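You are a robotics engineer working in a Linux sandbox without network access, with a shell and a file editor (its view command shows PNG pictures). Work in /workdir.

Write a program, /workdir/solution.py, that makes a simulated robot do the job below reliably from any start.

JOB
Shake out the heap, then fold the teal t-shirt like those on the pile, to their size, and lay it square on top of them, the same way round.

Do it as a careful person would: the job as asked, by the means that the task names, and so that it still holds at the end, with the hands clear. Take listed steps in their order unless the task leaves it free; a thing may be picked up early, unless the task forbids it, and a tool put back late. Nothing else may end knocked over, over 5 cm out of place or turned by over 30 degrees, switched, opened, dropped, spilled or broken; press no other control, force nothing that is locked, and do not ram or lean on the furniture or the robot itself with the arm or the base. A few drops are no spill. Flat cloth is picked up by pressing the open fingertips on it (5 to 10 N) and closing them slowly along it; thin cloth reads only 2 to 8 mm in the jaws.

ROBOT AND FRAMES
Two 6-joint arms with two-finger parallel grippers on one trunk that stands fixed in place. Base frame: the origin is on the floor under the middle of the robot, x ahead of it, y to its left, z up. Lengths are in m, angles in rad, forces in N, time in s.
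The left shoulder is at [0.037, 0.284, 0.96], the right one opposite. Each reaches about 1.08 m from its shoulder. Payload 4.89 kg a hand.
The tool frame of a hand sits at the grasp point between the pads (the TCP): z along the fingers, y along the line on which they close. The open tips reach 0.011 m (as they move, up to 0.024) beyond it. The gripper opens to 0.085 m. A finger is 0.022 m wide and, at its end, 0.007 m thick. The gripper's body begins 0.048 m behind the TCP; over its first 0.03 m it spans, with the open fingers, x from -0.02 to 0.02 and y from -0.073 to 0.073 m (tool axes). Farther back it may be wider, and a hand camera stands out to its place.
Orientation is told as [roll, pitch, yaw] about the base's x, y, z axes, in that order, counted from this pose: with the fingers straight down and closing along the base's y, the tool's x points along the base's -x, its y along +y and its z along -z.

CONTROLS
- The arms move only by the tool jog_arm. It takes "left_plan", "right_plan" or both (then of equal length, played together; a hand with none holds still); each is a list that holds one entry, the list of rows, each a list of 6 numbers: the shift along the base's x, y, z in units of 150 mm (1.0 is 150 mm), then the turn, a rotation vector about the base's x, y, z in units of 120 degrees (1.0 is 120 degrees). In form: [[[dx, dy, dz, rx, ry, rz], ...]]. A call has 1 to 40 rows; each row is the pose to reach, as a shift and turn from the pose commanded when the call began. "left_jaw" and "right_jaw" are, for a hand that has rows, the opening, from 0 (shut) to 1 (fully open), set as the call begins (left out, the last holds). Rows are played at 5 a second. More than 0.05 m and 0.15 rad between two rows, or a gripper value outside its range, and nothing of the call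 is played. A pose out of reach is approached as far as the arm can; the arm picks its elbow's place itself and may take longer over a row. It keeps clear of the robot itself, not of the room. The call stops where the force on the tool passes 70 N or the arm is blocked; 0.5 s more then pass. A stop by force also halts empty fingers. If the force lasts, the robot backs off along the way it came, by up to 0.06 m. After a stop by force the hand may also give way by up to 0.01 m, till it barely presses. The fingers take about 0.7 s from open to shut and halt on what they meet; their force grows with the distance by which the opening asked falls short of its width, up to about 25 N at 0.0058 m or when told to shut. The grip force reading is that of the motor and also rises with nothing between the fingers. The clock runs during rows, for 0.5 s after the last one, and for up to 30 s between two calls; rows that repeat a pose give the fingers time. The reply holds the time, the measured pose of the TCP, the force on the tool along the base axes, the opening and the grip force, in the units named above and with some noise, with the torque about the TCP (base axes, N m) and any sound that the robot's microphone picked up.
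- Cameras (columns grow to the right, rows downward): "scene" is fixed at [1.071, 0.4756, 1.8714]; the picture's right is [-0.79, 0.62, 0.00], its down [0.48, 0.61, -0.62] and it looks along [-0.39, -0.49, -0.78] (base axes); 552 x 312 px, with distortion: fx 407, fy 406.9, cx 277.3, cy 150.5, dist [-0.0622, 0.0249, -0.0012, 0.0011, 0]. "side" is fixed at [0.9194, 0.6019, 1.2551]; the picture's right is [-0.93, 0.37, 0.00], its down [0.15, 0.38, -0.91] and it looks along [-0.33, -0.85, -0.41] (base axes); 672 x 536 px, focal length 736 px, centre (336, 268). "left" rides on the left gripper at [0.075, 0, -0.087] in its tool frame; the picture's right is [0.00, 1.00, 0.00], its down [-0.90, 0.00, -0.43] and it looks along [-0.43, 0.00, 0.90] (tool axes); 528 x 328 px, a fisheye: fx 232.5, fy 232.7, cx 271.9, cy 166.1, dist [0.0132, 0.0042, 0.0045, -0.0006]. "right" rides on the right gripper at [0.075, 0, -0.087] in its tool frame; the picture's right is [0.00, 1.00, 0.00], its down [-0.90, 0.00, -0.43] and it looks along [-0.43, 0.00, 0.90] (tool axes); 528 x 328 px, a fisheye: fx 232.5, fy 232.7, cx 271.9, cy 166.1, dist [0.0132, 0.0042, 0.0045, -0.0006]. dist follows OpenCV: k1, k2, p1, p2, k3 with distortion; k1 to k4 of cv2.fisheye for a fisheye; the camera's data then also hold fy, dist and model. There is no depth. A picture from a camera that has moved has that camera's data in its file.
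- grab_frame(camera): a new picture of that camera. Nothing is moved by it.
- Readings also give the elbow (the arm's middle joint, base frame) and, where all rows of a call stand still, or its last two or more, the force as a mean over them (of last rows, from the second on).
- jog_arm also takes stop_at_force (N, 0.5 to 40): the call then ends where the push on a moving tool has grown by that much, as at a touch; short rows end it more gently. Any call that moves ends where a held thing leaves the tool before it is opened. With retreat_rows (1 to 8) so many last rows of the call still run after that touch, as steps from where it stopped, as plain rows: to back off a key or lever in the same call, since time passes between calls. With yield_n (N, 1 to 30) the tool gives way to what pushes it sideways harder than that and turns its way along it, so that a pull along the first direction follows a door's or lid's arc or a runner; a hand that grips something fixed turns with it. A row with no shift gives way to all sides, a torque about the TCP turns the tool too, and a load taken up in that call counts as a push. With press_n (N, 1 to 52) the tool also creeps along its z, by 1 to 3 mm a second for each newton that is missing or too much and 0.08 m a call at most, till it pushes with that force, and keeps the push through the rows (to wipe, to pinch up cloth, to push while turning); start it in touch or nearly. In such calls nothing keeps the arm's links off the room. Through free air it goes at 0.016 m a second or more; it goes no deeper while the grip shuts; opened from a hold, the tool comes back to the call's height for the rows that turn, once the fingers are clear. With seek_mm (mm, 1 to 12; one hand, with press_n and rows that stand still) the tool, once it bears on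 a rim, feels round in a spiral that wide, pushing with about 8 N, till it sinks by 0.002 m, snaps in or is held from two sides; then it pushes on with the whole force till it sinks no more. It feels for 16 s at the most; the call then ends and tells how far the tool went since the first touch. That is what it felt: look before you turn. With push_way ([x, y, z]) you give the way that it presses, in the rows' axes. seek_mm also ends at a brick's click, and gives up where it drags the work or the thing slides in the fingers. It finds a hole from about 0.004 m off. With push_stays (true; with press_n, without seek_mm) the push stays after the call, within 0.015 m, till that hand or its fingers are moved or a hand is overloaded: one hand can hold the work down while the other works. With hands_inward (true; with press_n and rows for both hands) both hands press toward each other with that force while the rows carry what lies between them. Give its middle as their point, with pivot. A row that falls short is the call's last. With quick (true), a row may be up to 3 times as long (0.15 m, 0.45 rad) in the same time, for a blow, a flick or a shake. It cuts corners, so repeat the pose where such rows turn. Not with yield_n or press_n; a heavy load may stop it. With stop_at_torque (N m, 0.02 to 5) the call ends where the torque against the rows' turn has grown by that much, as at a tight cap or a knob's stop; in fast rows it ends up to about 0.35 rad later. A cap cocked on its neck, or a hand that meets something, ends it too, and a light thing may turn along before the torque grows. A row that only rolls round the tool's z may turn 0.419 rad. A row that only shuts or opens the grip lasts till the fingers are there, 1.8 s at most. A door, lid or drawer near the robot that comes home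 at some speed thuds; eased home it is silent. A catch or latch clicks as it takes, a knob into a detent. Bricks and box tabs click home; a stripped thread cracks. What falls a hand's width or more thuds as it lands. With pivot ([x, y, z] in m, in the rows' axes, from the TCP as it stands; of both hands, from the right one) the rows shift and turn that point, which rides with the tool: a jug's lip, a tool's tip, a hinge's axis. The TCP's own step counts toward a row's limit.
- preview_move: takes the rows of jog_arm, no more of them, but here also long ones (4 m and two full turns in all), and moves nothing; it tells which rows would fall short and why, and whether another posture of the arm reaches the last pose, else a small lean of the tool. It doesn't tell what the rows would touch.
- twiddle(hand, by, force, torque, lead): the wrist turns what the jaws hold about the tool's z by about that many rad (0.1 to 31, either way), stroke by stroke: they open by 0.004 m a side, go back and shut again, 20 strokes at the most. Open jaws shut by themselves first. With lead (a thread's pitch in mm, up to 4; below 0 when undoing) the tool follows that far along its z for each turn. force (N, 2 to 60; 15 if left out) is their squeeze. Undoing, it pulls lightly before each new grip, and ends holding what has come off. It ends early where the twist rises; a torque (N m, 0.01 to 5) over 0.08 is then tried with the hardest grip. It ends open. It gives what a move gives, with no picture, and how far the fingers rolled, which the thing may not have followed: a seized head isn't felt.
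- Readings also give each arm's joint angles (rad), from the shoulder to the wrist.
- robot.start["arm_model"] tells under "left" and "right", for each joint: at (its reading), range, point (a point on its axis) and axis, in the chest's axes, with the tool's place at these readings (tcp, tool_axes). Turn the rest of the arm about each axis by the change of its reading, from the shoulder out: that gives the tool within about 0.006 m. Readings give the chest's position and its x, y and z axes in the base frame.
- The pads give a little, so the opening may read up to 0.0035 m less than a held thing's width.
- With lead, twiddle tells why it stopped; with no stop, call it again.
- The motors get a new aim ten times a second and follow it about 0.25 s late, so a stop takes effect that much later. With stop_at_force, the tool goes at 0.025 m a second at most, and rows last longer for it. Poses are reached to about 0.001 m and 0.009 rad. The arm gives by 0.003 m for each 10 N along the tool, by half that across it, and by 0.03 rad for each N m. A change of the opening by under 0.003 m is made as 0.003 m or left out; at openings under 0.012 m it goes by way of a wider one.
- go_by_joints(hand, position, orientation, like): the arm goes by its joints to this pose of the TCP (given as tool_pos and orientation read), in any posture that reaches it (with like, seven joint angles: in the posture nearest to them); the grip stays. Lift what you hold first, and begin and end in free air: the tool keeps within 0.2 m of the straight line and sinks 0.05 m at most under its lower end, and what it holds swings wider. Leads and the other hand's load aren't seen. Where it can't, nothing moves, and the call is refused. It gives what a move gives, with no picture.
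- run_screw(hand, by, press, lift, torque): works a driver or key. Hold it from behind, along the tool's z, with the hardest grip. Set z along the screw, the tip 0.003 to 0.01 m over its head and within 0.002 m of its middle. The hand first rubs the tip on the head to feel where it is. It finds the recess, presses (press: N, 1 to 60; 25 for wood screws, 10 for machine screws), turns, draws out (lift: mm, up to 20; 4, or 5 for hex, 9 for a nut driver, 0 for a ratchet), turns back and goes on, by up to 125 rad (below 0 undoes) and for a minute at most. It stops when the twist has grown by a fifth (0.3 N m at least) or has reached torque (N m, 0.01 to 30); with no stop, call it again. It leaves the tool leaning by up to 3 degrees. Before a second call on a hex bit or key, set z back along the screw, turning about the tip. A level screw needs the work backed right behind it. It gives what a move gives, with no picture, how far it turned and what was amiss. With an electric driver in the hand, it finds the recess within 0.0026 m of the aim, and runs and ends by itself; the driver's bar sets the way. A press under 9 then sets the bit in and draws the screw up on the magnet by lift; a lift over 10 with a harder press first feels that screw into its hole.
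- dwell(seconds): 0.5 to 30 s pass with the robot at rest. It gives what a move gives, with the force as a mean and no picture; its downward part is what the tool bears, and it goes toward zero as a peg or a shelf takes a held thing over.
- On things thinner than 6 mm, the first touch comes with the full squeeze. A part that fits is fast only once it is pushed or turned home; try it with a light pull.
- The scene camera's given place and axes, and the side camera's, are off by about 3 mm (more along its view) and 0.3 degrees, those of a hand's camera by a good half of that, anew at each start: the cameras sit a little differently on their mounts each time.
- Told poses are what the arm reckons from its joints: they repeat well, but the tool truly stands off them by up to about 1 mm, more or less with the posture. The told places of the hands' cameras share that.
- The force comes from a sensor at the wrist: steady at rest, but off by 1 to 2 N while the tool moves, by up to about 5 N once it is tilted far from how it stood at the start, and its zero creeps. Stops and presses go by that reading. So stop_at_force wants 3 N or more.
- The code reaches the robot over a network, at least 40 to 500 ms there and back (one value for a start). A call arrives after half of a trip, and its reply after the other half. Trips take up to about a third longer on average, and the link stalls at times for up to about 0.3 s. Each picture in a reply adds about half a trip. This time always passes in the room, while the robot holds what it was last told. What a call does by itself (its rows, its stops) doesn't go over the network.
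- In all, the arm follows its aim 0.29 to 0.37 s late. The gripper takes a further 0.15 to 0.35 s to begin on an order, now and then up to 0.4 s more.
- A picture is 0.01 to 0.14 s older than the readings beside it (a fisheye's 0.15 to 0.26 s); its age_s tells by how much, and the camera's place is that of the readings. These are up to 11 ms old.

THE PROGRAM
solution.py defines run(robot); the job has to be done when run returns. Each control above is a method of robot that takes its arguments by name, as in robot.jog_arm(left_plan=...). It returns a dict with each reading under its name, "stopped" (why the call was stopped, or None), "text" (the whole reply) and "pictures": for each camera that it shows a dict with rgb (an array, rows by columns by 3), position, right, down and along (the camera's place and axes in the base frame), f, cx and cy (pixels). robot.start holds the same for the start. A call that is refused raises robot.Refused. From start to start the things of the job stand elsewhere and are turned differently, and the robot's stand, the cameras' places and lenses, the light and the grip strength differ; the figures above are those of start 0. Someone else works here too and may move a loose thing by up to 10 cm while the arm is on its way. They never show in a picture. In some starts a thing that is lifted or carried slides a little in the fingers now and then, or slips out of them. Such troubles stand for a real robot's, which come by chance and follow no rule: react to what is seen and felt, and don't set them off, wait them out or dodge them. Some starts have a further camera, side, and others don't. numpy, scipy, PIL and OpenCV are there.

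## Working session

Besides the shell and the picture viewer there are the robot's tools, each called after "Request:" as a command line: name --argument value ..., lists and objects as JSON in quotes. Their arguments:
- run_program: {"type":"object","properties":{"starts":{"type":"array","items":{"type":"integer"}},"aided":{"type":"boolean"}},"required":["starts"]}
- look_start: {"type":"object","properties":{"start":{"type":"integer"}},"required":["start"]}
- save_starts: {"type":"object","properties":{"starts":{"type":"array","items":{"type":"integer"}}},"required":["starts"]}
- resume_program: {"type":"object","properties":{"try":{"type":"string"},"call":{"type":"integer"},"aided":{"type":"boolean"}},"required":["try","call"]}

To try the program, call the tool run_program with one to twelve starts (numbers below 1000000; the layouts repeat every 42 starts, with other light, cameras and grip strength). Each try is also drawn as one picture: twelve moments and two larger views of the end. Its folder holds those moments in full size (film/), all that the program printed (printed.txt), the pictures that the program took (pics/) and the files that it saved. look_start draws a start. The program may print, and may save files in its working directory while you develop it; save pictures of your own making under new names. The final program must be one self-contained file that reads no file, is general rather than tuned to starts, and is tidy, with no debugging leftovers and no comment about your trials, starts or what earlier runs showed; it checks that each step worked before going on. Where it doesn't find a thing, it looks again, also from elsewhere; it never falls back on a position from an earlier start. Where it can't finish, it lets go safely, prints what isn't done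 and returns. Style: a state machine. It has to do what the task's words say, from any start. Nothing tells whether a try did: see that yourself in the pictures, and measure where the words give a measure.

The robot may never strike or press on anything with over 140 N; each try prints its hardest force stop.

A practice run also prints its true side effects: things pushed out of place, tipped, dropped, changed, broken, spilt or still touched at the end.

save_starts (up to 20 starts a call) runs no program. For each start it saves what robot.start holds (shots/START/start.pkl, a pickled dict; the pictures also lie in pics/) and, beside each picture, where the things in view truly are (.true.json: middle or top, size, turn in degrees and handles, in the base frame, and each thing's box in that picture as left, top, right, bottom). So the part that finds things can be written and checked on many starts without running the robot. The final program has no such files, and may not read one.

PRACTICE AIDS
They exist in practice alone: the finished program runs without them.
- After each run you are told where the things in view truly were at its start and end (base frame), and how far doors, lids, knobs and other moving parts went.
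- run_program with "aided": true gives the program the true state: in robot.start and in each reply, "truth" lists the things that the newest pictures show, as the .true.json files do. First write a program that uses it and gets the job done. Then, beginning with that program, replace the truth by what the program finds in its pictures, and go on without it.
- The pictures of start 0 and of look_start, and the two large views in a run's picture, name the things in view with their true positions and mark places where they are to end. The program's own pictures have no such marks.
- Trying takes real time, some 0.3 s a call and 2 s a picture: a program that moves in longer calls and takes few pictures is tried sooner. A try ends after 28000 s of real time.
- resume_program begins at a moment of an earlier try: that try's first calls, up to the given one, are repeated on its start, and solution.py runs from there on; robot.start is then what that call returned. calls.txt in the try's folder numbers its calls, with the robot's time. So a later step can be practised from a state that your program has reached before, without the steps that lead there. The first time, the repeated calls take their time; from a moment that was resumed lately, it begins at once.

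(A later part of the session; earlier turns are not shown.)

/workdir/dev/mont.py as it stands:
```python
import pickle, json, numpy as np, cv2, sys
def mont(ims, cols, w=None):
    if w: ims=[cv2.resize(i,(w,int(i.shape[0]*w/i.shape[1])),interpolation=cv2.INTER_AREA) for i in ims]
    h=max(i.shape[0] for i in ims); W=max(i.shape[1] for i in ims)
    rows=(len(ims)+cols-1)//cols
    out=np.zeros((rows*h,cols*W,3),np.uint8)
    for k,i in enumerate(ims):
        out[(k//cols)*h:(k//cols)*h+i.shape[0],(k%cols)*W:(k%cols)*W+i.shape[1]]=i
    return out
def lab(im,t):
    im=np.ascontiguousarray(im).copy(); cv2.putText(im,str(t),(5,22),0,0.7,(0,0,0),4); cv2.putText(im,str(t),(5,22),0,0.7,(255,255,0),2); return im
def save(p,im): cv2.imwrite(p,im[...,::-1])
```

View /workdir/view/t.png

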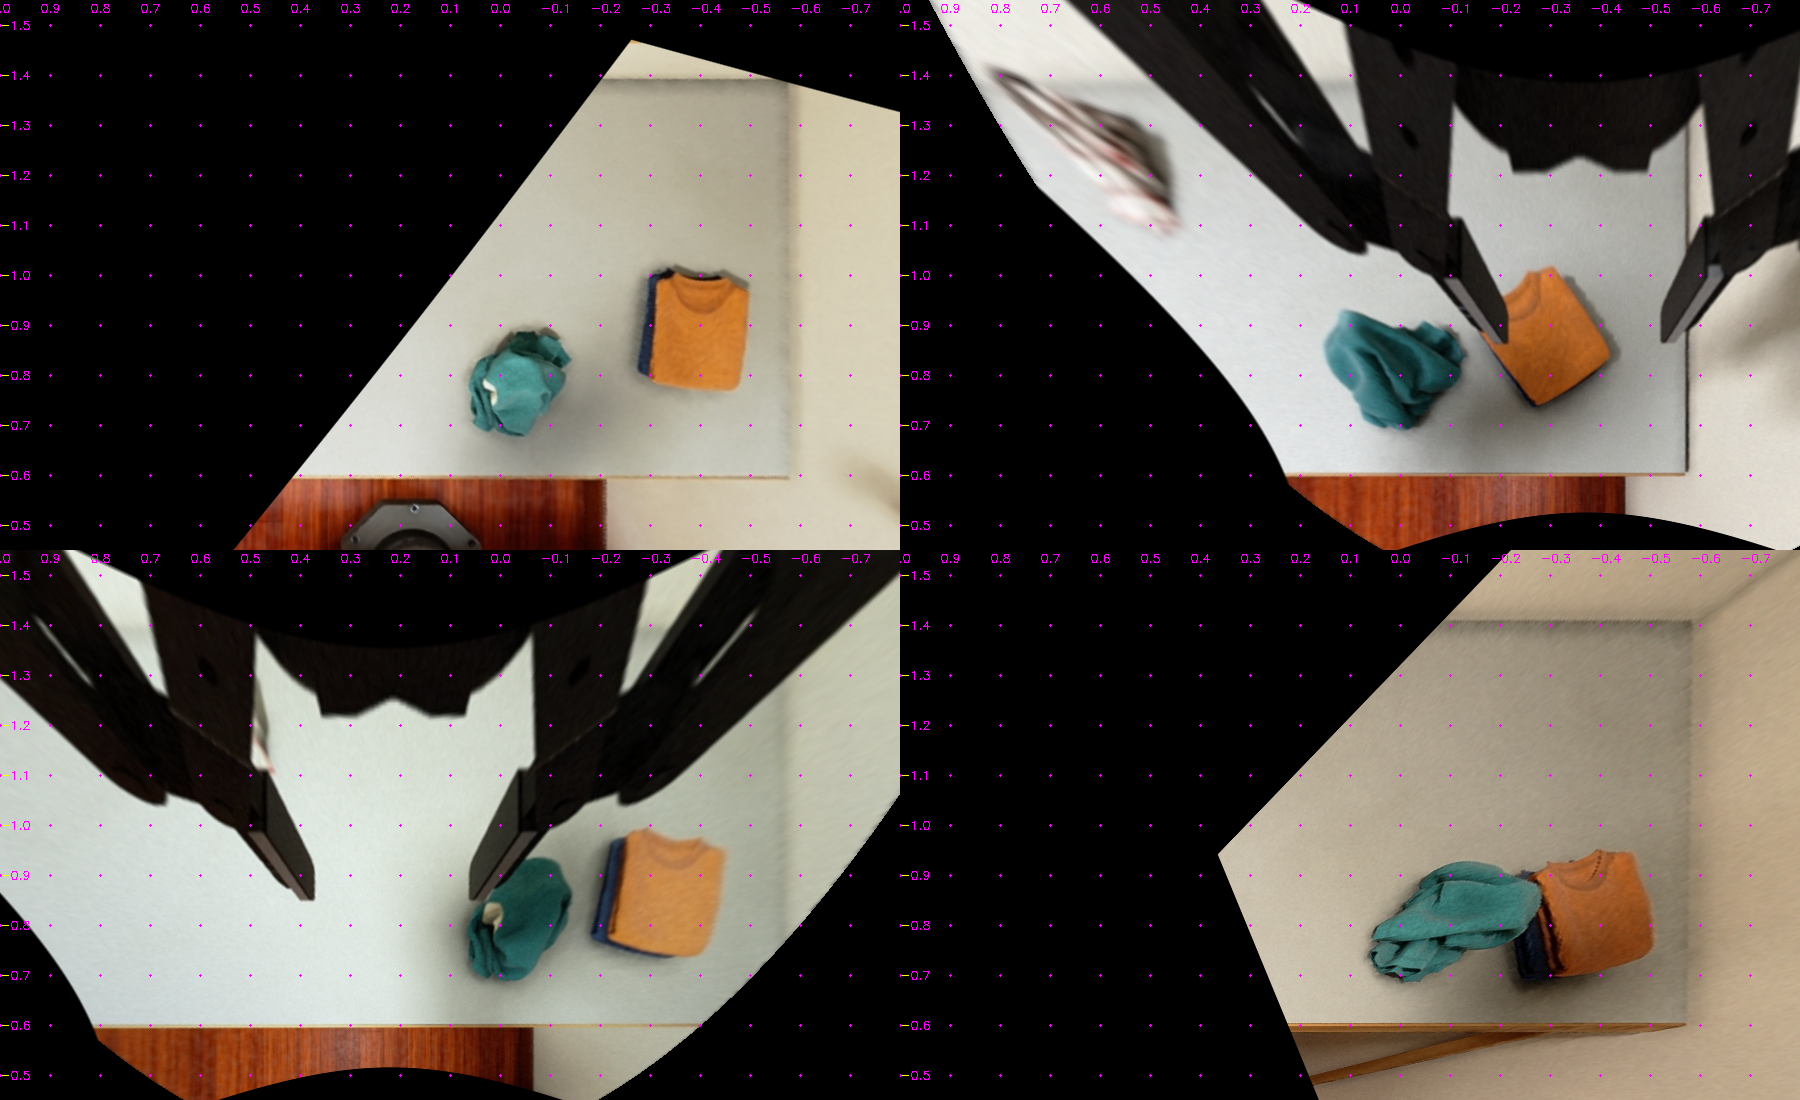

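```bash
cd /workdir; pip list 2>/dev/null; which gcc g++ cc clang; cat > dev/base.py <<'E'
import math, pickle, json, time
import numpy as np, cv2
from scipy.spatial.transform import Rotation as Rot

HANDS=('left','right')
DOWN=np.diag([-1.,1.,-1.])
def rot(axis,a): 
    v=np.asarray(axis,float); return Rot.from_rotvec(v/np.linalg.norm(v)*a).as_matrix()
def tool(yaw=0.,lean=0.,toward=0.):
    """fingers lean by `lean` toward heading `toward`"""
    return rot([math.sin(toward),-math.cos(toward),0],lean)@rot([0,0,1],yaw)@DOWN
class Bot:
    def __init__(s,robot):
        s.r=robot; s.last=robot.start; s.p={}; s.R={}; s.n=0; s.sync()
    def sync(s,hands=HANDS):
        for h in hands:
            s.p[h]=np.array(s.last[h+'_tool_pos'],float)
            s.R[h]=Rot.from_euler('xyz',s.last[h+'_orientation']).as_matrix()@DOWN
    def play(s,paths,jaw=None,**kw):
        n=max(len(v) for v in paths.values())
        for i in range(0,n,40):
            a=dict(kw)
            for h,path in paths.items():
                path=(list(path)+[path[-1]]*(n-len(path)))[i:i+40]
                a[h+'_plan']=[[ [float(x) for x in np.r_[(np.asarray(p)-s.p[h])/0.15,Rot.from_matrix(R@s.R[h].T).as_rotvec()/(2*math.pi/3)]] for p,R in path]]
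                if jaw and h in jaw: a[h+'_jaw']=float(jaw[h])
                s.p[h],s.R[h]=np.array(path[-1][0],float),path[-1][1]
            t=time.time(); s.last=s.r.jog_arm(**a)
            err={h:round(float(np.linalg.norm(s.p[h]-s.last[h+'_tool_pos'])),4) for h in paths}
            print(f"jog t={s.last['t']:.1f} real={time.time()-t:.1f} stop={s.last['stopped']} err={err}",*[(h,s.last[h+'_tool_pos'],s.last[h+'_grip_width'],s.last[h+'_contact_force']) for h in paths],flush=True)
            bad=[h for h in paths if err[h]>0.006 or s.last['stopped'] or 'press_n' in kw]
            if bad: s.sync(bad)
            if s.last['stopped']: print(s.last['text'][:400]); break
        return s.last
    def move(s,step=0.04,jaw=None,hold=0,opts={},**goals):
        """goals: hand -> list of (p,R) waypoints, same count"""
        goals={h:(g if isinstance(g,list) else [g]) for h,g in goals.items()}
        cur={h:(s.p[h],s.R[h]) for h in goals}; paths={h:[] for h in goals}
        for k in range(len(next(iter(goals.values())))):
            seg={}
            for h,g in goals.items():
                p,R=g[k]; p=cur[h][0] if p is None else np.asarray(p,float); R=cur[h][1] if R is None else R
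                seg[h]=(p,Rot.from_matrix(R@cur[h][1].T).as_rotvec(),R)
            n=max(max(1,math.ceil(np.linalg.norm(p-cur[h][0])/step),math.ceil(np.linalg.norm(w)/(0.4 if opts.get('quick') else 0.14))) for h,(p,w,R) in seg.items())
            for h,(p,w,R) in seg.items():
                paths[h]+=[(cur[h][0]+(p-cur[h][0])*i/n,Rot.from_rotvec(w*i/n).as_matrix()@cur[h][1]) for i in range(1,n+1)]
                cur[h]=(p,R)
        for h in paths: paths[h]+=[paths[h][-1]]*hold
        return s.play(paths,jaw,**opts)
    def jaw(s,rows=3,opts={},**j):
        return s.play({h:[(s.p[h],s.R[h])]*rows for h in j},j,**opts)
    def snap(s,cam,tag=''):
        t=time.time(); r=s.r.grab_frame(camera=cam); s.n+=1
        pic=r['pictures'][cam]
        pickle.dump(dict(pic,truth=r.get('truth')),open(f'snap_{s.n:03d}_{cam}_{tag}.pkl','wb'))
        print('snap',s.n,cam,tag,round(time.time()-t,1),[x for x in r.get('truth',[]) if 'teal' in x['name']] if isinstance(r.get('truth',[]),list) else r.get('truth'),flush=True)
        return pic
E
cat > dev/e1.py <<'E'
def run(robot):
    b=Bot(robot)
    print(robot.start.get('truth'))
    b.move(left=([0.7,0.15,1.25],tool()),right=([0.7,-0.3,1.25],tool()))
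    print({k:v for k,v in b.last.items() if k not in('pictures',)}, list(b.last.get('pictures',{})))
    b.snap('left'); b.snap('right')
    b.move(left=[([0.79,-0.01,0.95],tool()),([0.79,-0.01,0.80],tool())],right=[([0.6,-0.35,1.2],tool())]*2)
    b.jaw(left=0,rows=5)
    b.snap('side')
    b.move(left=[([0.79,-0.01,1.2],tool()),([0.72,0.0,1.3],tool())],hold=5)
    b.snap('side'); b.snap('scene')
    p=b.p['left']; R=b.R['left']
    b.play({'left':[(p+[0,0,d],R) for d in [0.12,0.12,0,0]*3+[0]*4]},quick=True)
    b.snap('side'); b.snap('scene')
    b.move(right=([0.55,-0.3,1.05],tool(yaw=1.2,lean=0.9,toward=1.2)))
    b.snap('right')
    b.move(right=([0.6,-0.35,1.2],tool()))
    b.move(left=[([0.72,0.0,1.1],tool()),([0.8,0.4,0.8],tool())])
    b.jaw(left=1)
    b.move(left=([0.7,0.15,1.25],tool()))
    b.snap('left')
E
cat dev/base.py dev/e1.py > solution.py
```

```text
which: no gcc in (/usr/local/sbin:/usr/local/bin:/usr/sbin:/usr/bin:/sbin:/bin)
which: no g++ in (/usr/local/sbin:/usr/local/bin:/usr/sbin:/usr/bin:/sbin:/bin)
which: no cc in (/usr/local/sbin:/usr/local/bin:/usr/sbin:/usr/bin:/sbin:/bin)
which: no clang in (/usr/local/sbin:/usr/local/bin:/usr/sbin:/usr/bin:/sbin:/bin)
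```

Request:
run_program --starts '[0]' --aided true

```text
start 0: the program ran to its end; ended at 33 s after 19 calls; force stops 0; side effects: none; picture: runs/004_start0/film.png
truly, at the start (base frame, m): teal t-shirt middle [0.796, -0.017, 0.77], its own corners (two of the hem, then the upper outer ends) [[0.725, -0.025, 0.742], [0.78, -0.019, 0.741], [0.832, -0.119, 0.741], [0.736, 0.058, 0.741]], the middle of its top edge [0.883, -0.044, 0.744], 20% lying open; folded orange t-shirt middle [0.897, -0.364, 0.771], turned -96.0 degrees; folded blue t-shirt middle [0.907, -0.367, 0.75], turned -99.0 degrees
truly, at the end (base frame, m): teal t-shirt middle [0.78, 0.355, 0.763], its own corners (two of the hem, then the upper outer ends) [[0.733, 0.289, 0.755], [0.753, 0.365, 0.747], [0.836, 0.28, 0.764], [0.624, 0.236, 0.741]], the middle of its top edge [0.856, 0.28, 0.743], 28% lying open
ap 6 side  5.5 [{'name': 'teal t-shirt', 'centre': [0.785, -0.01, 1.004], 'corners': [[0.689, -0.057, 0.932], [0.878, -0.053, 1.024], [0.856, 0.034, 1.054], [0.728, 0.031, 0.87]], 'top_z': 1.113, 'own_corners': [[0.739, -0.047, 0.953], [0.758, -0.002, 1.003], [0.827, -0.065, 0.947], [0.695, -0.024, 0.847]], 'lies_open': 0.13, 'neck': [0.871, -0.021, 0.935]}]
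snap 7 scene  8.0 [{'name': 'teal t-shirt', 'centre': [0.785, -0.01, 1.004], 'corners': [[0.687, -0.058, 0.933], [0.878, -0.053, 1.024], [0.856, 0.034, 1.054], [0.728, 0.03, 0.87]], 'top_z': 1.113, 'own_corners': [[0.738, -0.047, 0.953], [0.758, -0.002, 1.003], [0.827, -0.065, 0.947], [0.695, -0.025, 0.847]], 'lies_open': 0.12, 'neck': [0.871, -0.022, 0.935]}]
jog t=19.1 real=46.6 stop=stopped in row 11 (right hand): the arm was blocked; the commanded pose is now the measured one err={'right': 0.0352} ('right', [0.5602, -0.3094, 1.0824], 0.0851, [-1.2, 0.8, -0.7])
t: 19.1
left_tool_pos: [0.7871, -0.0081, 1.0835]
left_orientation: [-0.004, -0.009, 0.002]
left_contact_force: [0.2, 0.8, -0.3]
left_torque: [-0.08, 0.01, 0.01]
left_grip_width: 0.0079
left_finger_force: 24.7
left_joint angles: [0.374, 1.1, 0.0, 0.019, 1.127, 1.571, 0.375]
left_elbow: [0.41, 0.276, 1.1528]
right_tool_pos: [0.5602, -0.3094, 1.0824]
right_orientation: [0.12, -0.709, 0.878]
right_con
snap 8 right  6.1 [{'name': 'teal t-shirt', 'centre': [0.785, -0.01, 1.004], 'corners': [[0.687, -0.057, 0.933], [0.878, -0.053, 1.025], [0.856, 0.034, 1.054], [0.727, 0.03, 0.87]], 'top_z': 1.113, 'own_corners': [[0.739, -0.047, 0.953], [0.758, -0.002, 1.002], [0.827, -0.065, 0.947], [0.694, -0.024, 0.847]], 'lies_open': 0.13, 'neck': [0.87, -0.022, 0.935]}]
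jog t=22.3 real=41.5 stop=None err={'right': 0.0009} ('right', [0.6005, -0.3507, 1.2002], 0.0851, [-0.7, 0.5, -0.7])
jog t=26.3 real=66.8 stop=None err={'left': 0.0042} ('left', [0.799, 0.4002, 0.8041], 0.0079, [-0.2, -0.5, 0.1])
jog t=28.8 real=35.2 stop=None err={'left': 0.0042} ('left', [0.7989, 0.4002, 0.804], 0.0848, [-0.6, -0.1, 0.6])
jog t=32.7 real=10.2 stop=None err={'left': 0.0044} ('left', [0.6989, 0.15, 1.2543], 0.0848, [0.1, 0.4, 0.1])
snap 9 left  1.4 [{'name': 'teal t-shirt', 'centre': [0.78, 0.355, 0.763], 'corners': [[0.614, 0.334, 0.742], [0.624, 0.236, 0.741], [0.882, 0.304, 0.75], [0.851, 0.462, 0.768]], 'top_z': 0.83, 'own_corners': [[0.733, 0.289, 0.755], [0.753, 0.365, 0.747], [0.836, 0.28, 0.764], [0.624, 0.236, 0.741]], 'lies_open': 0.28, 'neck': [0.856, 0.28, 0.743]}]
```

```bash
cd /workdir; ls runs/004_start0 runs/004_start0/*/; cut -c1-260 runs/004_start0/printed.txt | head -120; cat runs/004_start0/calls.txt | cut -c1-200
```

```text
runs/004_start0:
calls.txt
film
film.png
pics
printed.txt
snap_001_left_.pkl
snap_002_right_.pkl
snap_003_side_.pkl
snap_004_side_.pkl
snap_005_scene_.pkl
snap_006_side_.pkl
snap_007_scene_.pkl
snap_008_right_.pkl
snap_009_left_.pkl
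solution.py

runs/004_start0/film/:
00_0s.png
01_7s.png
02_7s.png
03_14s.png
04_14s.png
05_14s.png
06_16s.png
07_16s.png
08_22s.png
09_29s.png
10_29s.png
11_33s.png

runs/004_start0/pics/:
000_left.json
000_left.png
000_right.json
000_right.png
000_scene.json
000_scene.png
000_side.json
000_side.png
002_left.json
002_left.png
003_right.json
003_right.png
007_side.json
007_side.png
010_side.json
010_side.png
011_scene.json
011_scene.png
013_side.json
013_side.png
014_scene.json
014_scene.png
016_right.json
016_right.png
023_left.json
023_left.png
[{'name': 'teal t-shirt', 'centre': [0.796, -0.017, 0.77], 'corners': [[0.688, -0.016, 0.751], [0.836, -0.131, 0.748], [0.892, -0.035, 0.743], [0.782, 0.072, 0.749]], 'top_z': 0.838, 'own_corners': [[0.725, -0.025, 0.742], [0.78, -0.019, 0.741], [0.832, -0.119
jog t=2.2 real=2.7 stop=None err={'left': 0.0002, 'right': 0.0005} ('left', [0.6999, 0.1501, 1.2502], 0.0851, [-0.3, 0.5, 0.4]) ('right', [0.6996, -0.2999, 1.2498], 0.0851, [-0.3, -0.2, -0.3])
{'stopped': None, 'text': "t: 2.2\nleft_tool_pos: [0.6999, 0.1501, 1.2502]\nleft_orientation: [0.0, -0.003, 0.0]\nleft_contact_force: [-0.3, 0.5, 0.4]\nleft_torque: [-0.06, -0.06, -0.02]\nleft_grip_width: 0.0851\nleft_finger_force: 0.0\nleft_joint angles: [0.2
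snap 1 left  1.5 [{'name': 'teal t-shirt', 'centre': [0.796, -0.017, 0.77], 'corners': [[0.688, -0.016, 0.751], [0.836, -0.131, 0.748], [0.892, -0.035, 0.743], [0.782, 0.072, 0.749]], 'top_z': 0.838, 'own_corners': [[0.725, -0.025, 0.742], [0.78, -0.019, 0.741
snap 2 right  1.2 [{'name': 'teal t-shirt', 'centre': [0.796, -0.017, 0.77], 'corners': [[0.688, -0.016, 0.751], [0.836, -0.131, 0.748], [0.892, -0.035, 0.743], [0.782, 0.072, 0.749]], 'top_z': 0.838, 'own_corners': [[0.725, -0.025, 0.742], [0.78, -0.019, 0.74
jog t=6.5 real=10.9 stop=None err={'left': 0.0005, 'right': 0.0004} ('left', [0.7895, -0.0101, 0.7998], 0.0851, [-0.6, -0.1, 0.2]) ('right', [0.6001, -0.35, 1.2004], 0.0851, [0.0, 0.5, -0.1])
jog t=10.5 real=64.5 stop=None err={'left': 0.0004} ('left', [0.7899, -0.01, 0.8004], 0.0079, [-0.4, 0.0, 0.8])
snap 3 side  3.2 [{'name': 'teal t-shirt', 'centre': [0.794, -0.009, 0.766], 'corners': [[0.687, -0.023, 0.76], [0.834, -0.118, 0.749], [0.895, -0.026, 0.741], [0.709, 0.065, 0.753]], 'top_z': 0.83, 'own_corners': [[0.724, -0.024, 0.742], [0.78, -0.019, 0.741]
jog t=13.6 real=49.2 stop=None err={'left': 0.2313} ('left', [0.7879, -0.009, 1.0791], 0.0079, [-0.2, -0.4, -0.3])
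snap 4 side  4.6 [{'name': 'teal t-shirt', 'centre': [0.786, -0.01, 1.0], 'corners': [[0.694, -0.059, 0.927], [0.878, -0.054, 1.02], [0.857, 0.033, 1.049], [0.736, 0.039, 0.869]], 'top_z': 1.108, 'own_corners': [[0.741, -0.047, 0.948], [0.759, -0.002, 0.998], 
snap 5 scene  6.0 [{'name': 'teal t-shirt', 'centre': [0.786, -0.011, 1.0], 'corners': [[0.689, -0.059, 0.928], [0.878, -0.054, 1.02], [0.857, 0.033, 1.049], [0.728, 0.029, 0.866]], 'top_z': 1.108, 'own_corners': [[0.74, -0.048, 0.948], [0.759, -0.003, 0.998],
jog t=15.4 real=20.4 stop=None err={'left': 0.0042} ('left', [0.7873, -0.0083, 1.0832], 0.0079, [0.6, 0.4, -0.4])
snap 6 side  5.5 [{'name': 'teal t-shirt', 'centre': [0.785, -0.01, 1.004], 'corners': [[0.689, -0.057, 0.932], [0.878, -0.053, 1.024], [0.856, 0.034, 1.054], [0.728, 0.031, 0.87]], 'top_z': 1.113, 'own_corners': [[0.739, -0.047, 0.953], [0.758, -0.002, 1.003]
snap 7 scene  8.0 [{'name': 'teal t-shirt', 'centre': [0.785, -0.01, 1.004], 'corners': [[0.687, -0.058, 0.933], [0.878, -0.053, 1.024], [0.856, 0.034, 1.054], [0.728, 0.03, 0.87]], 'top_z': 1.113, 'own_corners': [[0.738, -0.047, 0.953], [0.758, -0.002, 1.003]
jog t=19.1 real=46.6 stop=stopped in row 11 (right hand): the arm was blocked; the commanded pose is now the measured one err={'right': 0.0352} ('right', [0.5602, -0.3094, 1.0824], 0.0851, [-1.2, 0.8, -0.7])
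t: 19.1
left_tool_pos: [0.7871, -0.0081, 1.0835]
left_orientation: [-0.004, -0.009, 0.002]
left_contact_force: [0.2, 0.8, -0.3]
left_torque: [-0.08, 0.01, 0.01]
left_grip_width: 0.0079
left_finger_force: 24.7
left_joint angles: [0.374, 1.1, 0.0, 0.019, 1.127, 1.571, 0.375]
left_elbow: [0.41, 0.276, 1.1528]
right_tool_pos: [0.5602, -0.3094, 1.0824]
right_orientation: [0.12, -0.709, 0.878]
right_con
snap 8 right  6.1 [{'name': 'teal t-shirt', 'centre': [0.785, -0.01, 1.004], 'corners': [[0.687, -0.057, 0.933], [0.878, -0.053, 1.025], [0.856, 0.034, 1.054], [0.727, 0.03, 0.87]], 'top_z': 1.113, 'own_corners': [[0.739, -0.047, 0.953], [0.758, -0.002, 1.002]
jog t=22.3 real=41.5 stop=None err={'right': 0.0009} ('right', [0.6005, -0.3507, 1.2002], 0.0851, [-0.7, 0.5, -0.7])
jog t=26.3 real=66.8 stop=None err={'left': 0.0042} ('left', [0.799, 0.4002, 0.8041], 0.0079, [-0.2, -0.5, 0.1])
jog t=28.8 real=35.2 stop=None err={'left': 0.0042} ('left', [0.7989, 0.4002, 0.804], 0.0848, [-0.6, -0.1, 0.6])
jog t=32.7 real=10.2 stop=None err={'left': 0.0044} ('left', [0.6989, 0.15, 1.2543], 0.0848, [0.1, 0.4, 0.1])
snap 9 left  1.4 [{'name': 'teal t-shirt', 'centre': [0.78, 0.355, 0.763], 'corners': [[0.614, 0.334, 0.742], [0.624, 0.236, 0.741], [0.882, 0.304, 0.75], [0.851, 0.462, 0.768]], 'top_z': 0.83, 'own_corners': [[0.733, 0.289, 0.755], [0.753, 0.365, 0.747], [0.8
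1 2.2 s jog_arm
2 2.5 s grab_frame
3 2.9 s grab_frame
4 6.5 s jog_arm
5 10.5 s jog_arm
6 10.7 s grab_frame
7 13.6 s jog_arm
8 13.8 s grab_frame
9 14.2 s grab_frame
10 15.4 s jog_arm
11 15.7 s grab_frame
12 16.1 s grab_frame
13 19.1 s jog_arm
14 19.4 s grab_frame
15 22.3 s jog_arm
16 26.3 s jog_arm
17 28.8 s jog_arm
18 32.7 s jog_arm
19 32.9 s grab_frame
```

View /workdir/runs/004_start0/film.png

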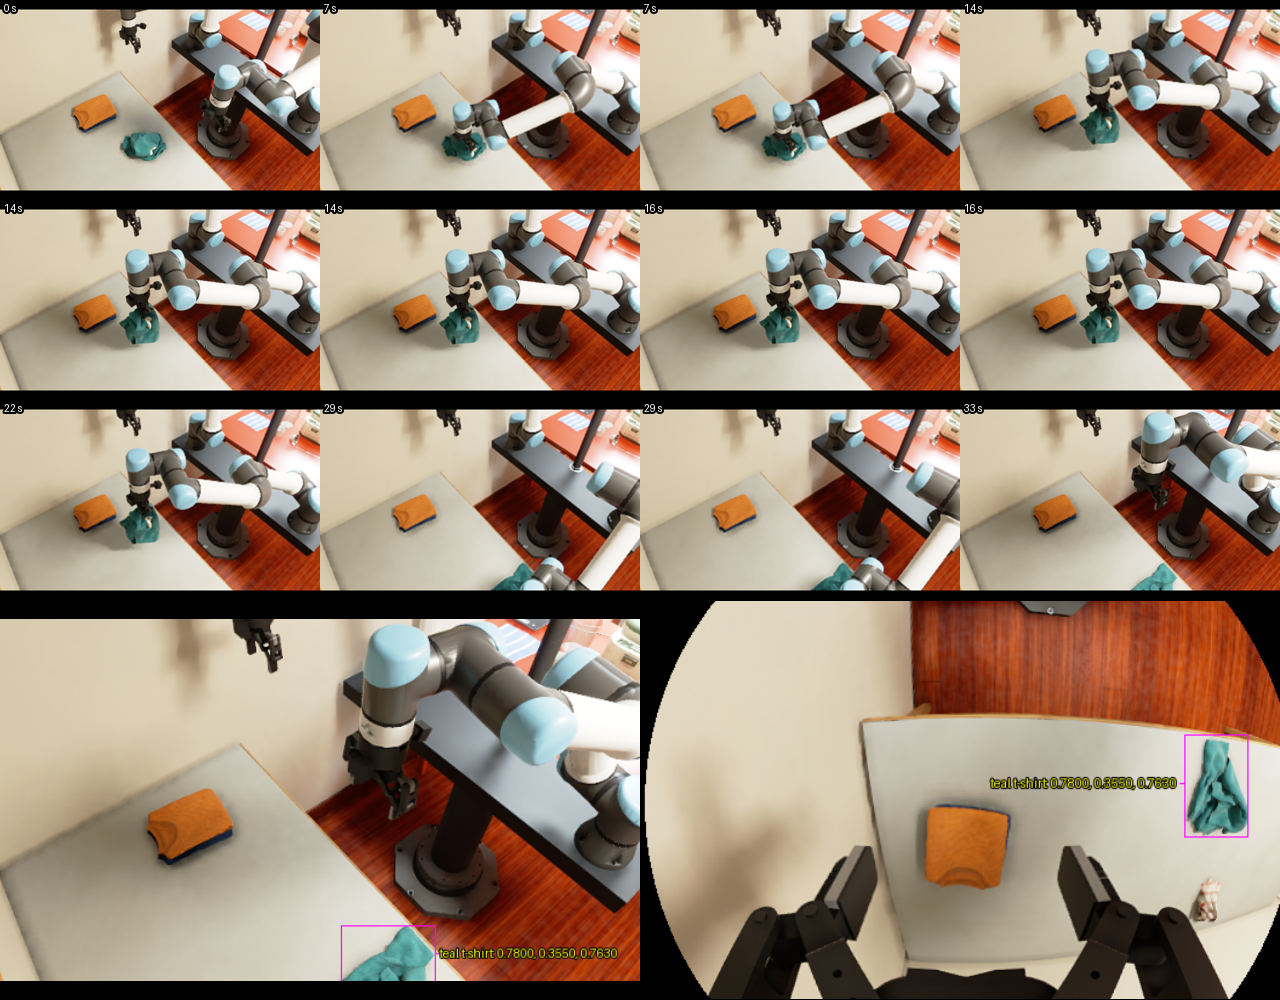

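```bash
cd /workdir; python3 - <<'E'
import sys,glob; sys.path.insert(0,'dev')
from mont import *; from geo import *
fs=sorted(glob.glob('runs/004_start0/snap*'))
P=[pickle.load(open(f,'rb')) for f in fs]
save('view/t.png',mont([lab(P[i]['rgb'],i+1) for i in (0,2,3,5,7,8)],3))
E
grep -A22 "stopped': None" runs/004_start0/printed.txt | head -1 | cut -c1-3000 | sed 's/.truth.*//' | tail -c 1500
```

```text
 1.3178]\nright_tool_pos: [0.6996, -0.2999, 1.2498]\nright_orientation: [-0.002, 0.001, 0.002]\nright_contact_force: [-0.3, -0.2, -0.3]\nright_torque: [0.01, -0.06, 0.0]\nright_grip_width: 0.0851\nright_finger_force: 0.1\nright_joint angles: [-0.021, 0.417, 0.0, 0.78, 1.197, 1.573, -0.024]\nright_elbow: [0.2318, -0.417, 1.349]\nleft joints allow a turn about the tool's z of: [3.142, -2.793]\nright joints allow a turn about the tool's z of: [2.967, -2.967]\nchest position: [0.0003, 0.0001, 0.9599]\nchest axes: [[1.0, 0.0, -0.0001], [0.0, 1.0, 0.0], [0.0001, 0.0, 1.0]]", 't': 2.2, 'left_tool_pos': [0.6999, 0.1501, 1.2502], 'left_orientation': [0.0, -0.003, 0.0], 'left_contact_force': [-0.3, 0.5, 0.4], 'left_torque': [-0.06, -0.06, -0.02], 'left_grip_width': 0.0851, 'left_finger_force': 0.0, 'left_joint angles': [0.206, 0.571, 0.0, 0.539, 1.114, 1.573, 0.206], 'left_elbow': [0.2829, 0.3661, 1.3178], 'right_tool_pos': [0.6996, -0.2999, 1.2498], 'right_orientation': [-0.002, 0.001, 0.002], 'right_contact_force': [-0.3, -0.2, -0.3], 'right_torque': [0.01, -0.06, 0.0], 'right_grip_width': 0.0851, 'right_finger_force': 0.1, 'right_joint angles': [-0.021, 0.417, 0.0, 0.78, 1.197, 1.573, -0.024], 'right_elbow': [0.2318, -0.417, 1.349], "left joints allow a turn about the tool's z of": [3.142, -2.793], "right joints allow a turn about the tool's z of": [2.967, -2.967], 'chest position':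 [0.0003, 0.0001, 0.9599], 'chest axes': [[1.0, 0.0, -0.0001], [0.0, 1.0, 0.0], [0.0001, 0.0, 1.0]], 
```

View /workdir/view/t.png

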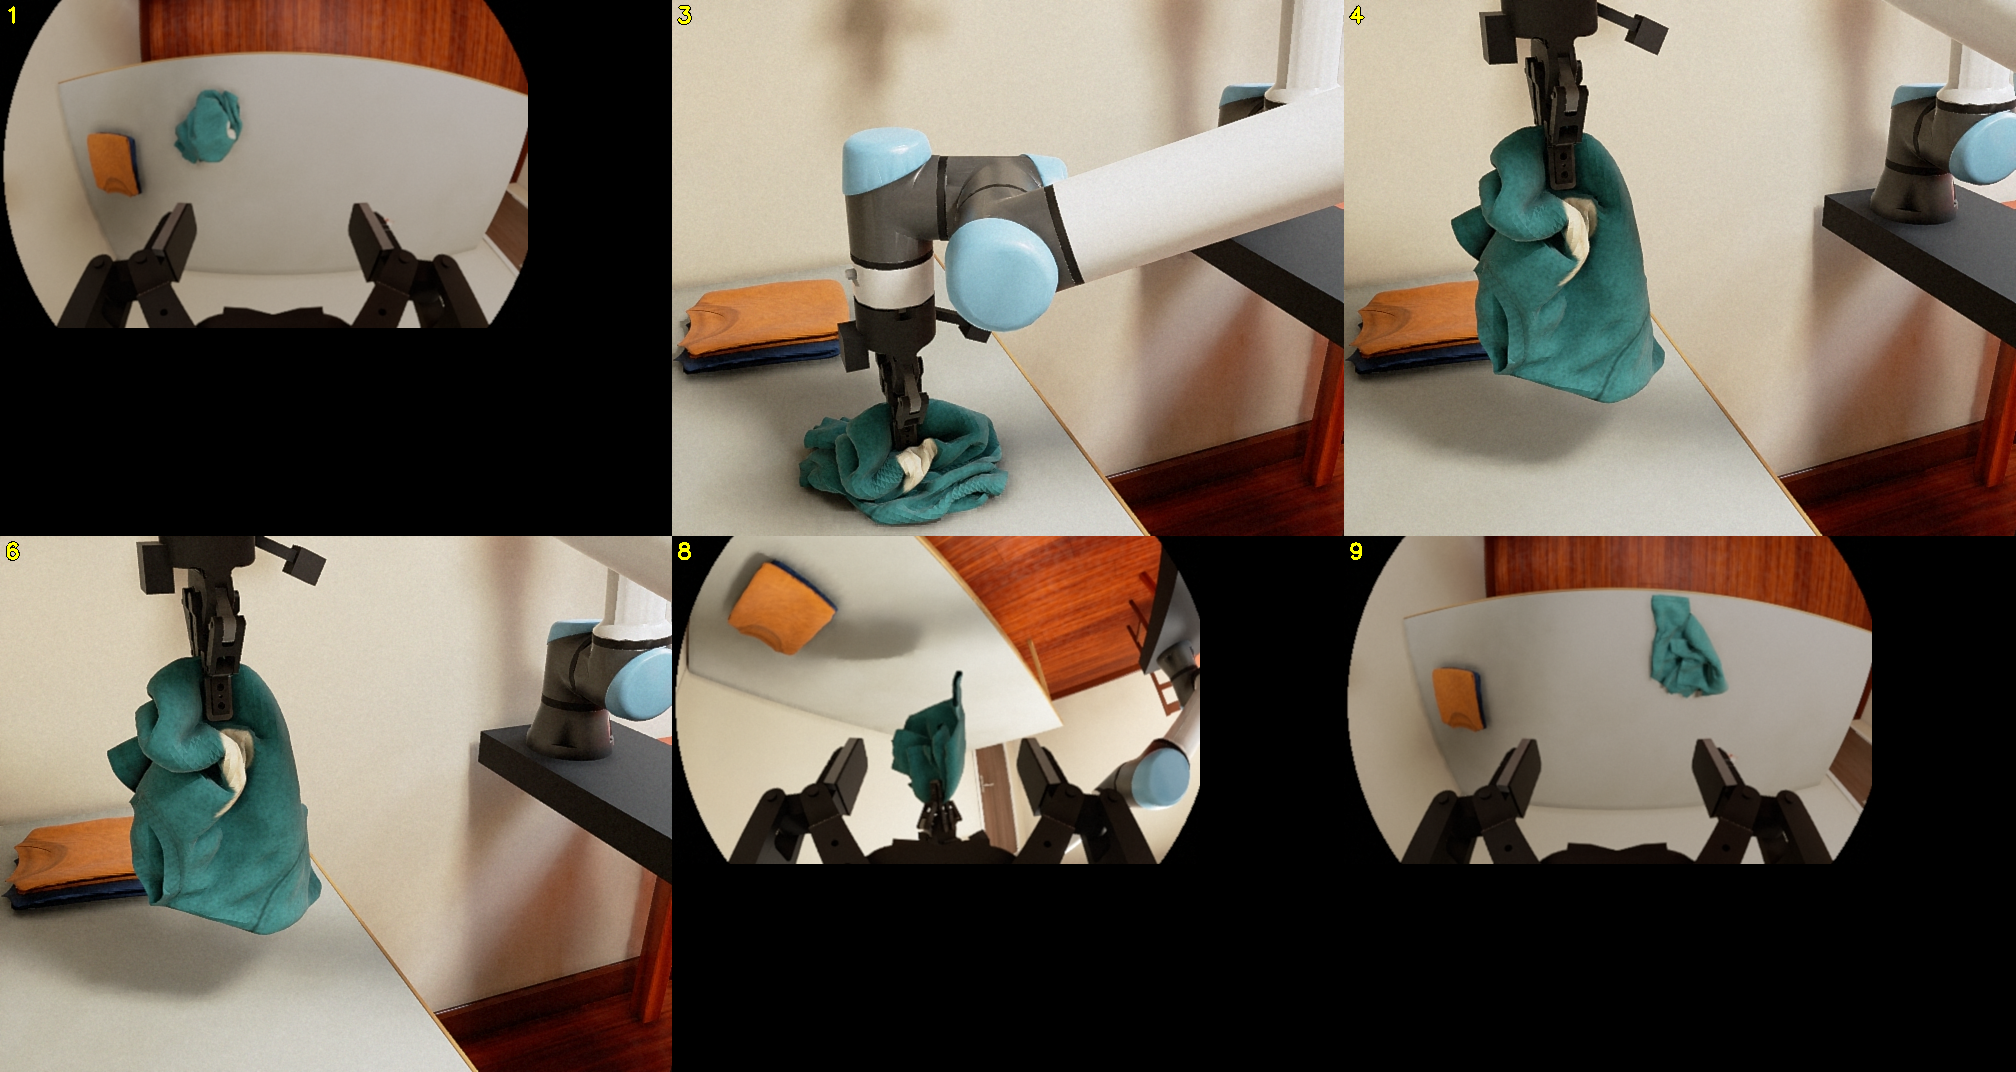

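```bash
cd /workdir; cat > dev/kin.py <<'E'
BASE={'left':np.array([0.06,0.42,0.96]),'right':np.array([0.06,-0.42,0.96])}
SIDE={'left':1.,'right':-1.}
UP=np.array([0,0,1.])
def posture(h,p,R):
    z=R[:,2]; W=np.asarray(p,float)-0.242*z; d=W-BASE[h]; r=math.hypot(d[0],d[1])
    head=math.atan2(d[1],d[0])+SIDE[h]*math.asin(min(1,0.134/r))
    f=np.array([math.cos(head),math.sin(head),0]); n=np.array([-f[1],f[0],0])
    a=np.cross(z,n); s=np.linalg.norm(a); a=a/s
    w2=W-0.1*a; w1=w2+SIDE[h]*0.134*n; v=w1-BASE[h]; L=np.linalg.norm(v)
    el=math.atan2(v[2],v@f)+math.acos(np.clip((0.425**2+L*L-0.392**2)/(2*0.425*L),-1,1))
    elbow=BASE[h]+0.425*(math.cos(el)*f+math.sin(el)*UP)
    twist=math.atan2(R[:,1]@a,-R[:,0]@a)
    return dict(spare=0.817-L,sing=s,W=W,w2=w2,w1=w1,elbow=elbow,twist=twist,n=n,head=head,a=a)
E
python3 - <<'E'
exec(open('dev/base.py').read()); exec(open('dev/kin.py').read())
np.set_printoptions(precision=3,suppress=True)
print(posture('left',[0.6999, 0.1501, 1.2502],tool()))
print(posture('right',[0.6996, -0.2999, 1.2498],tool()))
print(posture('left',[0.7871, -0.0081, 1.0835],tool()))
print(posture('right',[0.5602, -0.3094, 1.0824],Rot.from_euler('xyz',[0.12, -0.709, 0.878]).as_matrix()@DOWN))
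for h in HANDS:
  for z in (0.76,1.0,1.25):
    print(h,z,'max x by lean 0,20,35,50,65 (toward radial)')
    for y in np.arange(-0.4,0.55,0.15):
        row=[]
        for lean in np.radians([0,20,35,50,65]):
            best=0
            for x in np.arange(0.3,1.3,0.01):
                t=math.atan2(y-BASE[h][1],x-0.06)
                if posture(h,[x,y,z],tool(t,lean,t))['spare']>0.012: best=x
            row.append(round(float(best),2))
        print('   ',round(y,2),row)
  break
E
```

```text
{'spare': np.float64(0.028767399133362015), 'sing': np.float64(1.0), 'W': array([0.7  , 0.15 , 1.492]), 'w2': array([0.602, 0.17 , 1.492]), 'w1': array([0.629, 0.302, 1.492]), 'elbow': array([0.286, 0.373, 1.317]), 'twist': -0.20497935863863762, 'n': array([0.204, 0.979, 0.   ]), 'head': -0.20497935863863762, 'a': array([ 0.979, -0.204,  0.   ])}
{'spare': np.float64(0.06135403416330276), 'sing': np.float64(1.0), 'W': array([ 0.7  , -0.3  ,  1.492]), 'w2': array([ 0.6  , -0.298,  1.492]), 'w1': array([ 0.597, -0.432,  1.492]), 'elbow': array([ 0.232, -0.424,  1.349]), 'twist': -0.021778583669328555, 'n': array([0.022, 1.   , 0.   ]), 'head': -0.021778583669328555, 'a': array([ 1.   , -0.022,  0.   ])}
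{'spare': np.float64(-0.0021253770145267525), 'sing': np.float64(1.0), 'W': array([ 0.787, -0.008,  1.325]), 'w2': array([0.694, 0.028, 1.325]), 'w1': array([0.743, 0.153, 1.325]), 'elbow': array([0.414, 0.282, 1.15 ]), 'twist': -0.37263993837534737, 'n': array([0.364, 0.931, 0.   ]), 'head': -0.37263993837534737, 'a': array([ 0.931, -0.364,  0.   ])}
{'spare': np.float64(0.39509353357568144), 'sing': np.float64(0.7577181711636775), 'W': array([ 0.483, -0.448,  1.265]), 'w2': array([ 0.391, -0.411,  1.254]), 'w1': array([ 0.34 , -0.535,  1.254]), 'elbow': array([-0.004, -0.394,  1.379]), 'twist': -1.272210784909189, 'n': array([0.379, 0.925, 0.   ]), 'head': -0.38871580695940633, 'a': array([ 0.92 , -0.377,  0.105])}
left 0.76 max x by lean 0,20,35,50,65 (toward radial)
    -0.4 [0.46, 0.61, 0.68, 0.72, 0.72]
    -0.25 [0.68, 0.79, 0.84, 0.87, 0.87]
    -0.1 [0.81, 0.9, 0.95, 0.97, 0.97]
    0.05 [0.89, 0.98, 1.02, 1.04, 1.04]
    0.2 [0.94, 1.02, 1.07, 1.09, 1.09]
    0.35 [0.97, 1.04, 1.09, 1.11, 1.11]
    0.5 [0.97, 1.04, 1.09, 1.11, 1.11]
left 1.0 max x by lean 0,20,35,50,65 (toward radial)
    -0.4 [0.33, 0.55, 0.65, 0.72, 0.75]
    -0.25 [0.6, 0.74, 0.82, 0.87, 0.9]
    -0.1 [0.75, 0.86, 0.93, 0.97, 1.0]
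    0.05 [0.84, 0.94, 1.0, 1.04, 1.07]
    0.2 [0.89, 0.99, 1.05, 1.09, 1.11]
    0.35 [0.92, 1.01, 1.07, 1.11, 1.13]
    0.5 [0.92, 1.01, 1.07, 1.11, 1.13]
left 1.25 max x by lean 0,20,35,50,65 (toward radial)
    -0.4 [0.0, 0.0, 0.46, 0.59, 0.66]
    -0.25 [0.31, 0.55, 0.67, 0.77, 0.82]
    -0.1 [0.55, 0.71, 0.8, 0.88, 0.93]
    0.05 [0.67, 0.8, 0.89, 0.96, 1.01]
    0.2 [0.74, 0.86, 0.94, 1.01, 1.05]
    0.35 [0.77, 0.88, 0.96, 1.03, 1.07]
    0.5 [0.77, 0.88, 0.96, 1.03, 1.07]
```

```bash
cd /workdir; python3 - <<'E'
import re
s=open('dev/base.py').read()
s=s.replace("""print('snap',s.n,cam,tag,round(time.time()-t,1),[x for x in r.get('truth',[]) if 'teal' in x['name']] if isinstance(r.get('truth',[]),list) else r.get('truth'),flush=True)""",
"""tt=[x for x in r.get('truth',[]) if 'teal' in x['name']]
        if tt: s.truth=tt[0]
        print('snap',s.n,cam,tag,*[(x['own_corners'],x['neck'],x['lies_open'],x['top_z']) for x in tt],flush=True)""")
open('dev/base.py','w').write(s)
E
cat > dev/e2.py <<'E'
TZ=0.738
def pinch(b,w=0.55,press=7,**at):
    b.move(jaw={h:w for h in at},**{h:[([p[0],p[1],0.88],R),([p[0],p[1],TZ+0.032],R)] for h,(p,R) in at.items()})
    b.play({h:[(b.p[h],b.R[h])]*5 for h in at},press_n=press)
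    b.play({h:[(b.p[h],b.R[h])]*2 for h in at},{h:0 for h in at},press_n=press)
def shake(b,hands,v,n=3):
    b.play({h:[(b.p[h]+np.array(v)*d,b.R[h]) for d in [1,1,0,0]*n] for h in hands},quick=True)
def look(b,tag):
    b.move(jaw={'left':1,'right':1},left=[(b.p['left']+[0,0,0.08],None),([0.68,0.2,1.25],tool())],right=[(b.p['right']+[0,0,0.08],None),([0.68,-0.15,1.25],tool())])
    b.snap('left',tag); b.snap('right',tag)
def stretch(b,yc,ws):
    for w in ws:
        r=b.move(left=([b.p['left'][0],yc+w/2,b.p['left'][2]],None),right=([b.p['right'][0],yc-w/2,b.p['right'][2]],None),hold=2)
        if r['right_contact_force'][1]-r['left_contact_force'][1]>4: break
    return w
def lay(b,yc,w,x1=0.93):
    RL=tool(0,0.6,0); RR=tool(0,0.6,0)
    b.move(left=[([0.52,yc+w/2,0.86],None),([x1,yc+w/2,0.80],RL),([x1+0.02,yc+w/2,0.775],RL)],right=[([0.52,yc-w/2,0.86],None),([x1,yc-w/2,0.80],RR),([x1+0.02,yc-w/2,0.775],RR)])
    b.jaw(rows=1,left=0.6,right=0.6)
def run(robot):
    b=Bot(robot); print('wall',time.time())
    T=[x for x in robot.start['truth'] if 'teal' in x['name']][0]
    oc=np.array(T['own_corners']); c=np.array(T['centre'])
    var={0.5759:'A',0.5866:'B',0.6751:'C'}[robot.start['left_tool_pos'][0]]
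    def at(k,inset=0.012):
        d=(oc[k]-c)[:2]; d/=np.linalg.norm(d); yaw=(math.atan2(d[1],d[0])+math.pi)%math.pi-math.pi/2
        return oc[k][:2]-inset*d,tool(yaw)
    if var in 'AC':
        l,r=(2,3) if oc[2][1]>oc[3][1] else (3,2)
        if var=='A': pinch(b,left=at(l),right=at(r))
        else: pinch(b,left=(at(l,0.01)[0],tool()),right=(at(r,0.02)[0],tool()))
        b.snap('side','pinch'); b.snap('left','pinch')
        b.move(left=[(b.p['left']+[0,0,0.2],None),([0.55,0.27,1.25],tool())],right=[(b.p['right']+[0,0,0.2],None),([0.55,-0.03,1.25],tool())])
        b.snap('side','up')
        w=stretch(b,0.12,[0.42,0.46,0.50,0.53,0.56,0.59])
        b.snap('scene','wide')
        shake(b,HANDS,[0.0,0,-0.13] if var=='A' else [-0.13,0,0],2)
        b.snap('scene','shaken')
        lay(b,0.12,w-0.01); look(b,'laid')
    else:
        k=2 if oc[2][1]>oc[3][1] else 3
        pinch(b,left=at(k))
        b.move(left=[(b.p['left']+[0,0,0.2],None),([0.5,0.15,1.3],tool())],right=[([0.55,-0.3,1.15],tool())]*2)
        b.snap('right','up')
        shake(b,['left'],[0,0,-0.13],2)
        b.snap('right','shaken')
        low=int(np.argmin(np.array(b.truth['own_corners'])[:,2]))
        b.move(left=[([0.5,0.15,1.4],None),([0.72,0.1,1.36],tool(0,0.6,-0.4)),([0.72,0.55,0.9],tool())],right=[(None,None),(None,None),([0.68,-0.1,1.15],tool())])
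        b.snap('right','line')
        oc=np.array(b.truth['own_corners']); c=np.array(b.truth['centre'])
        pinch(b,right=at(low))
        b.move(left=[([0.65,0.4,1.1],None),([0.55,0.32,1.25],tool())],right=[(b.p['right']+[0,0,0.25],None),([0.55,-0.08,1.25],tool())])
        w=stretch(b,0.12,[0.48,0.52,0.55,0.58,0.61,0.64,0.67])
        shake(b,HANDS,[0.0,0,-0.13],2)
        b.snap('scene','shaken')
        lay(b,0.12,w-0.01); look(b,'laid')
    print('wall',time.time())
E
cat dev/base.py dev/kin.py dev/e2.py > solution.py
```

```text
(no output)
```

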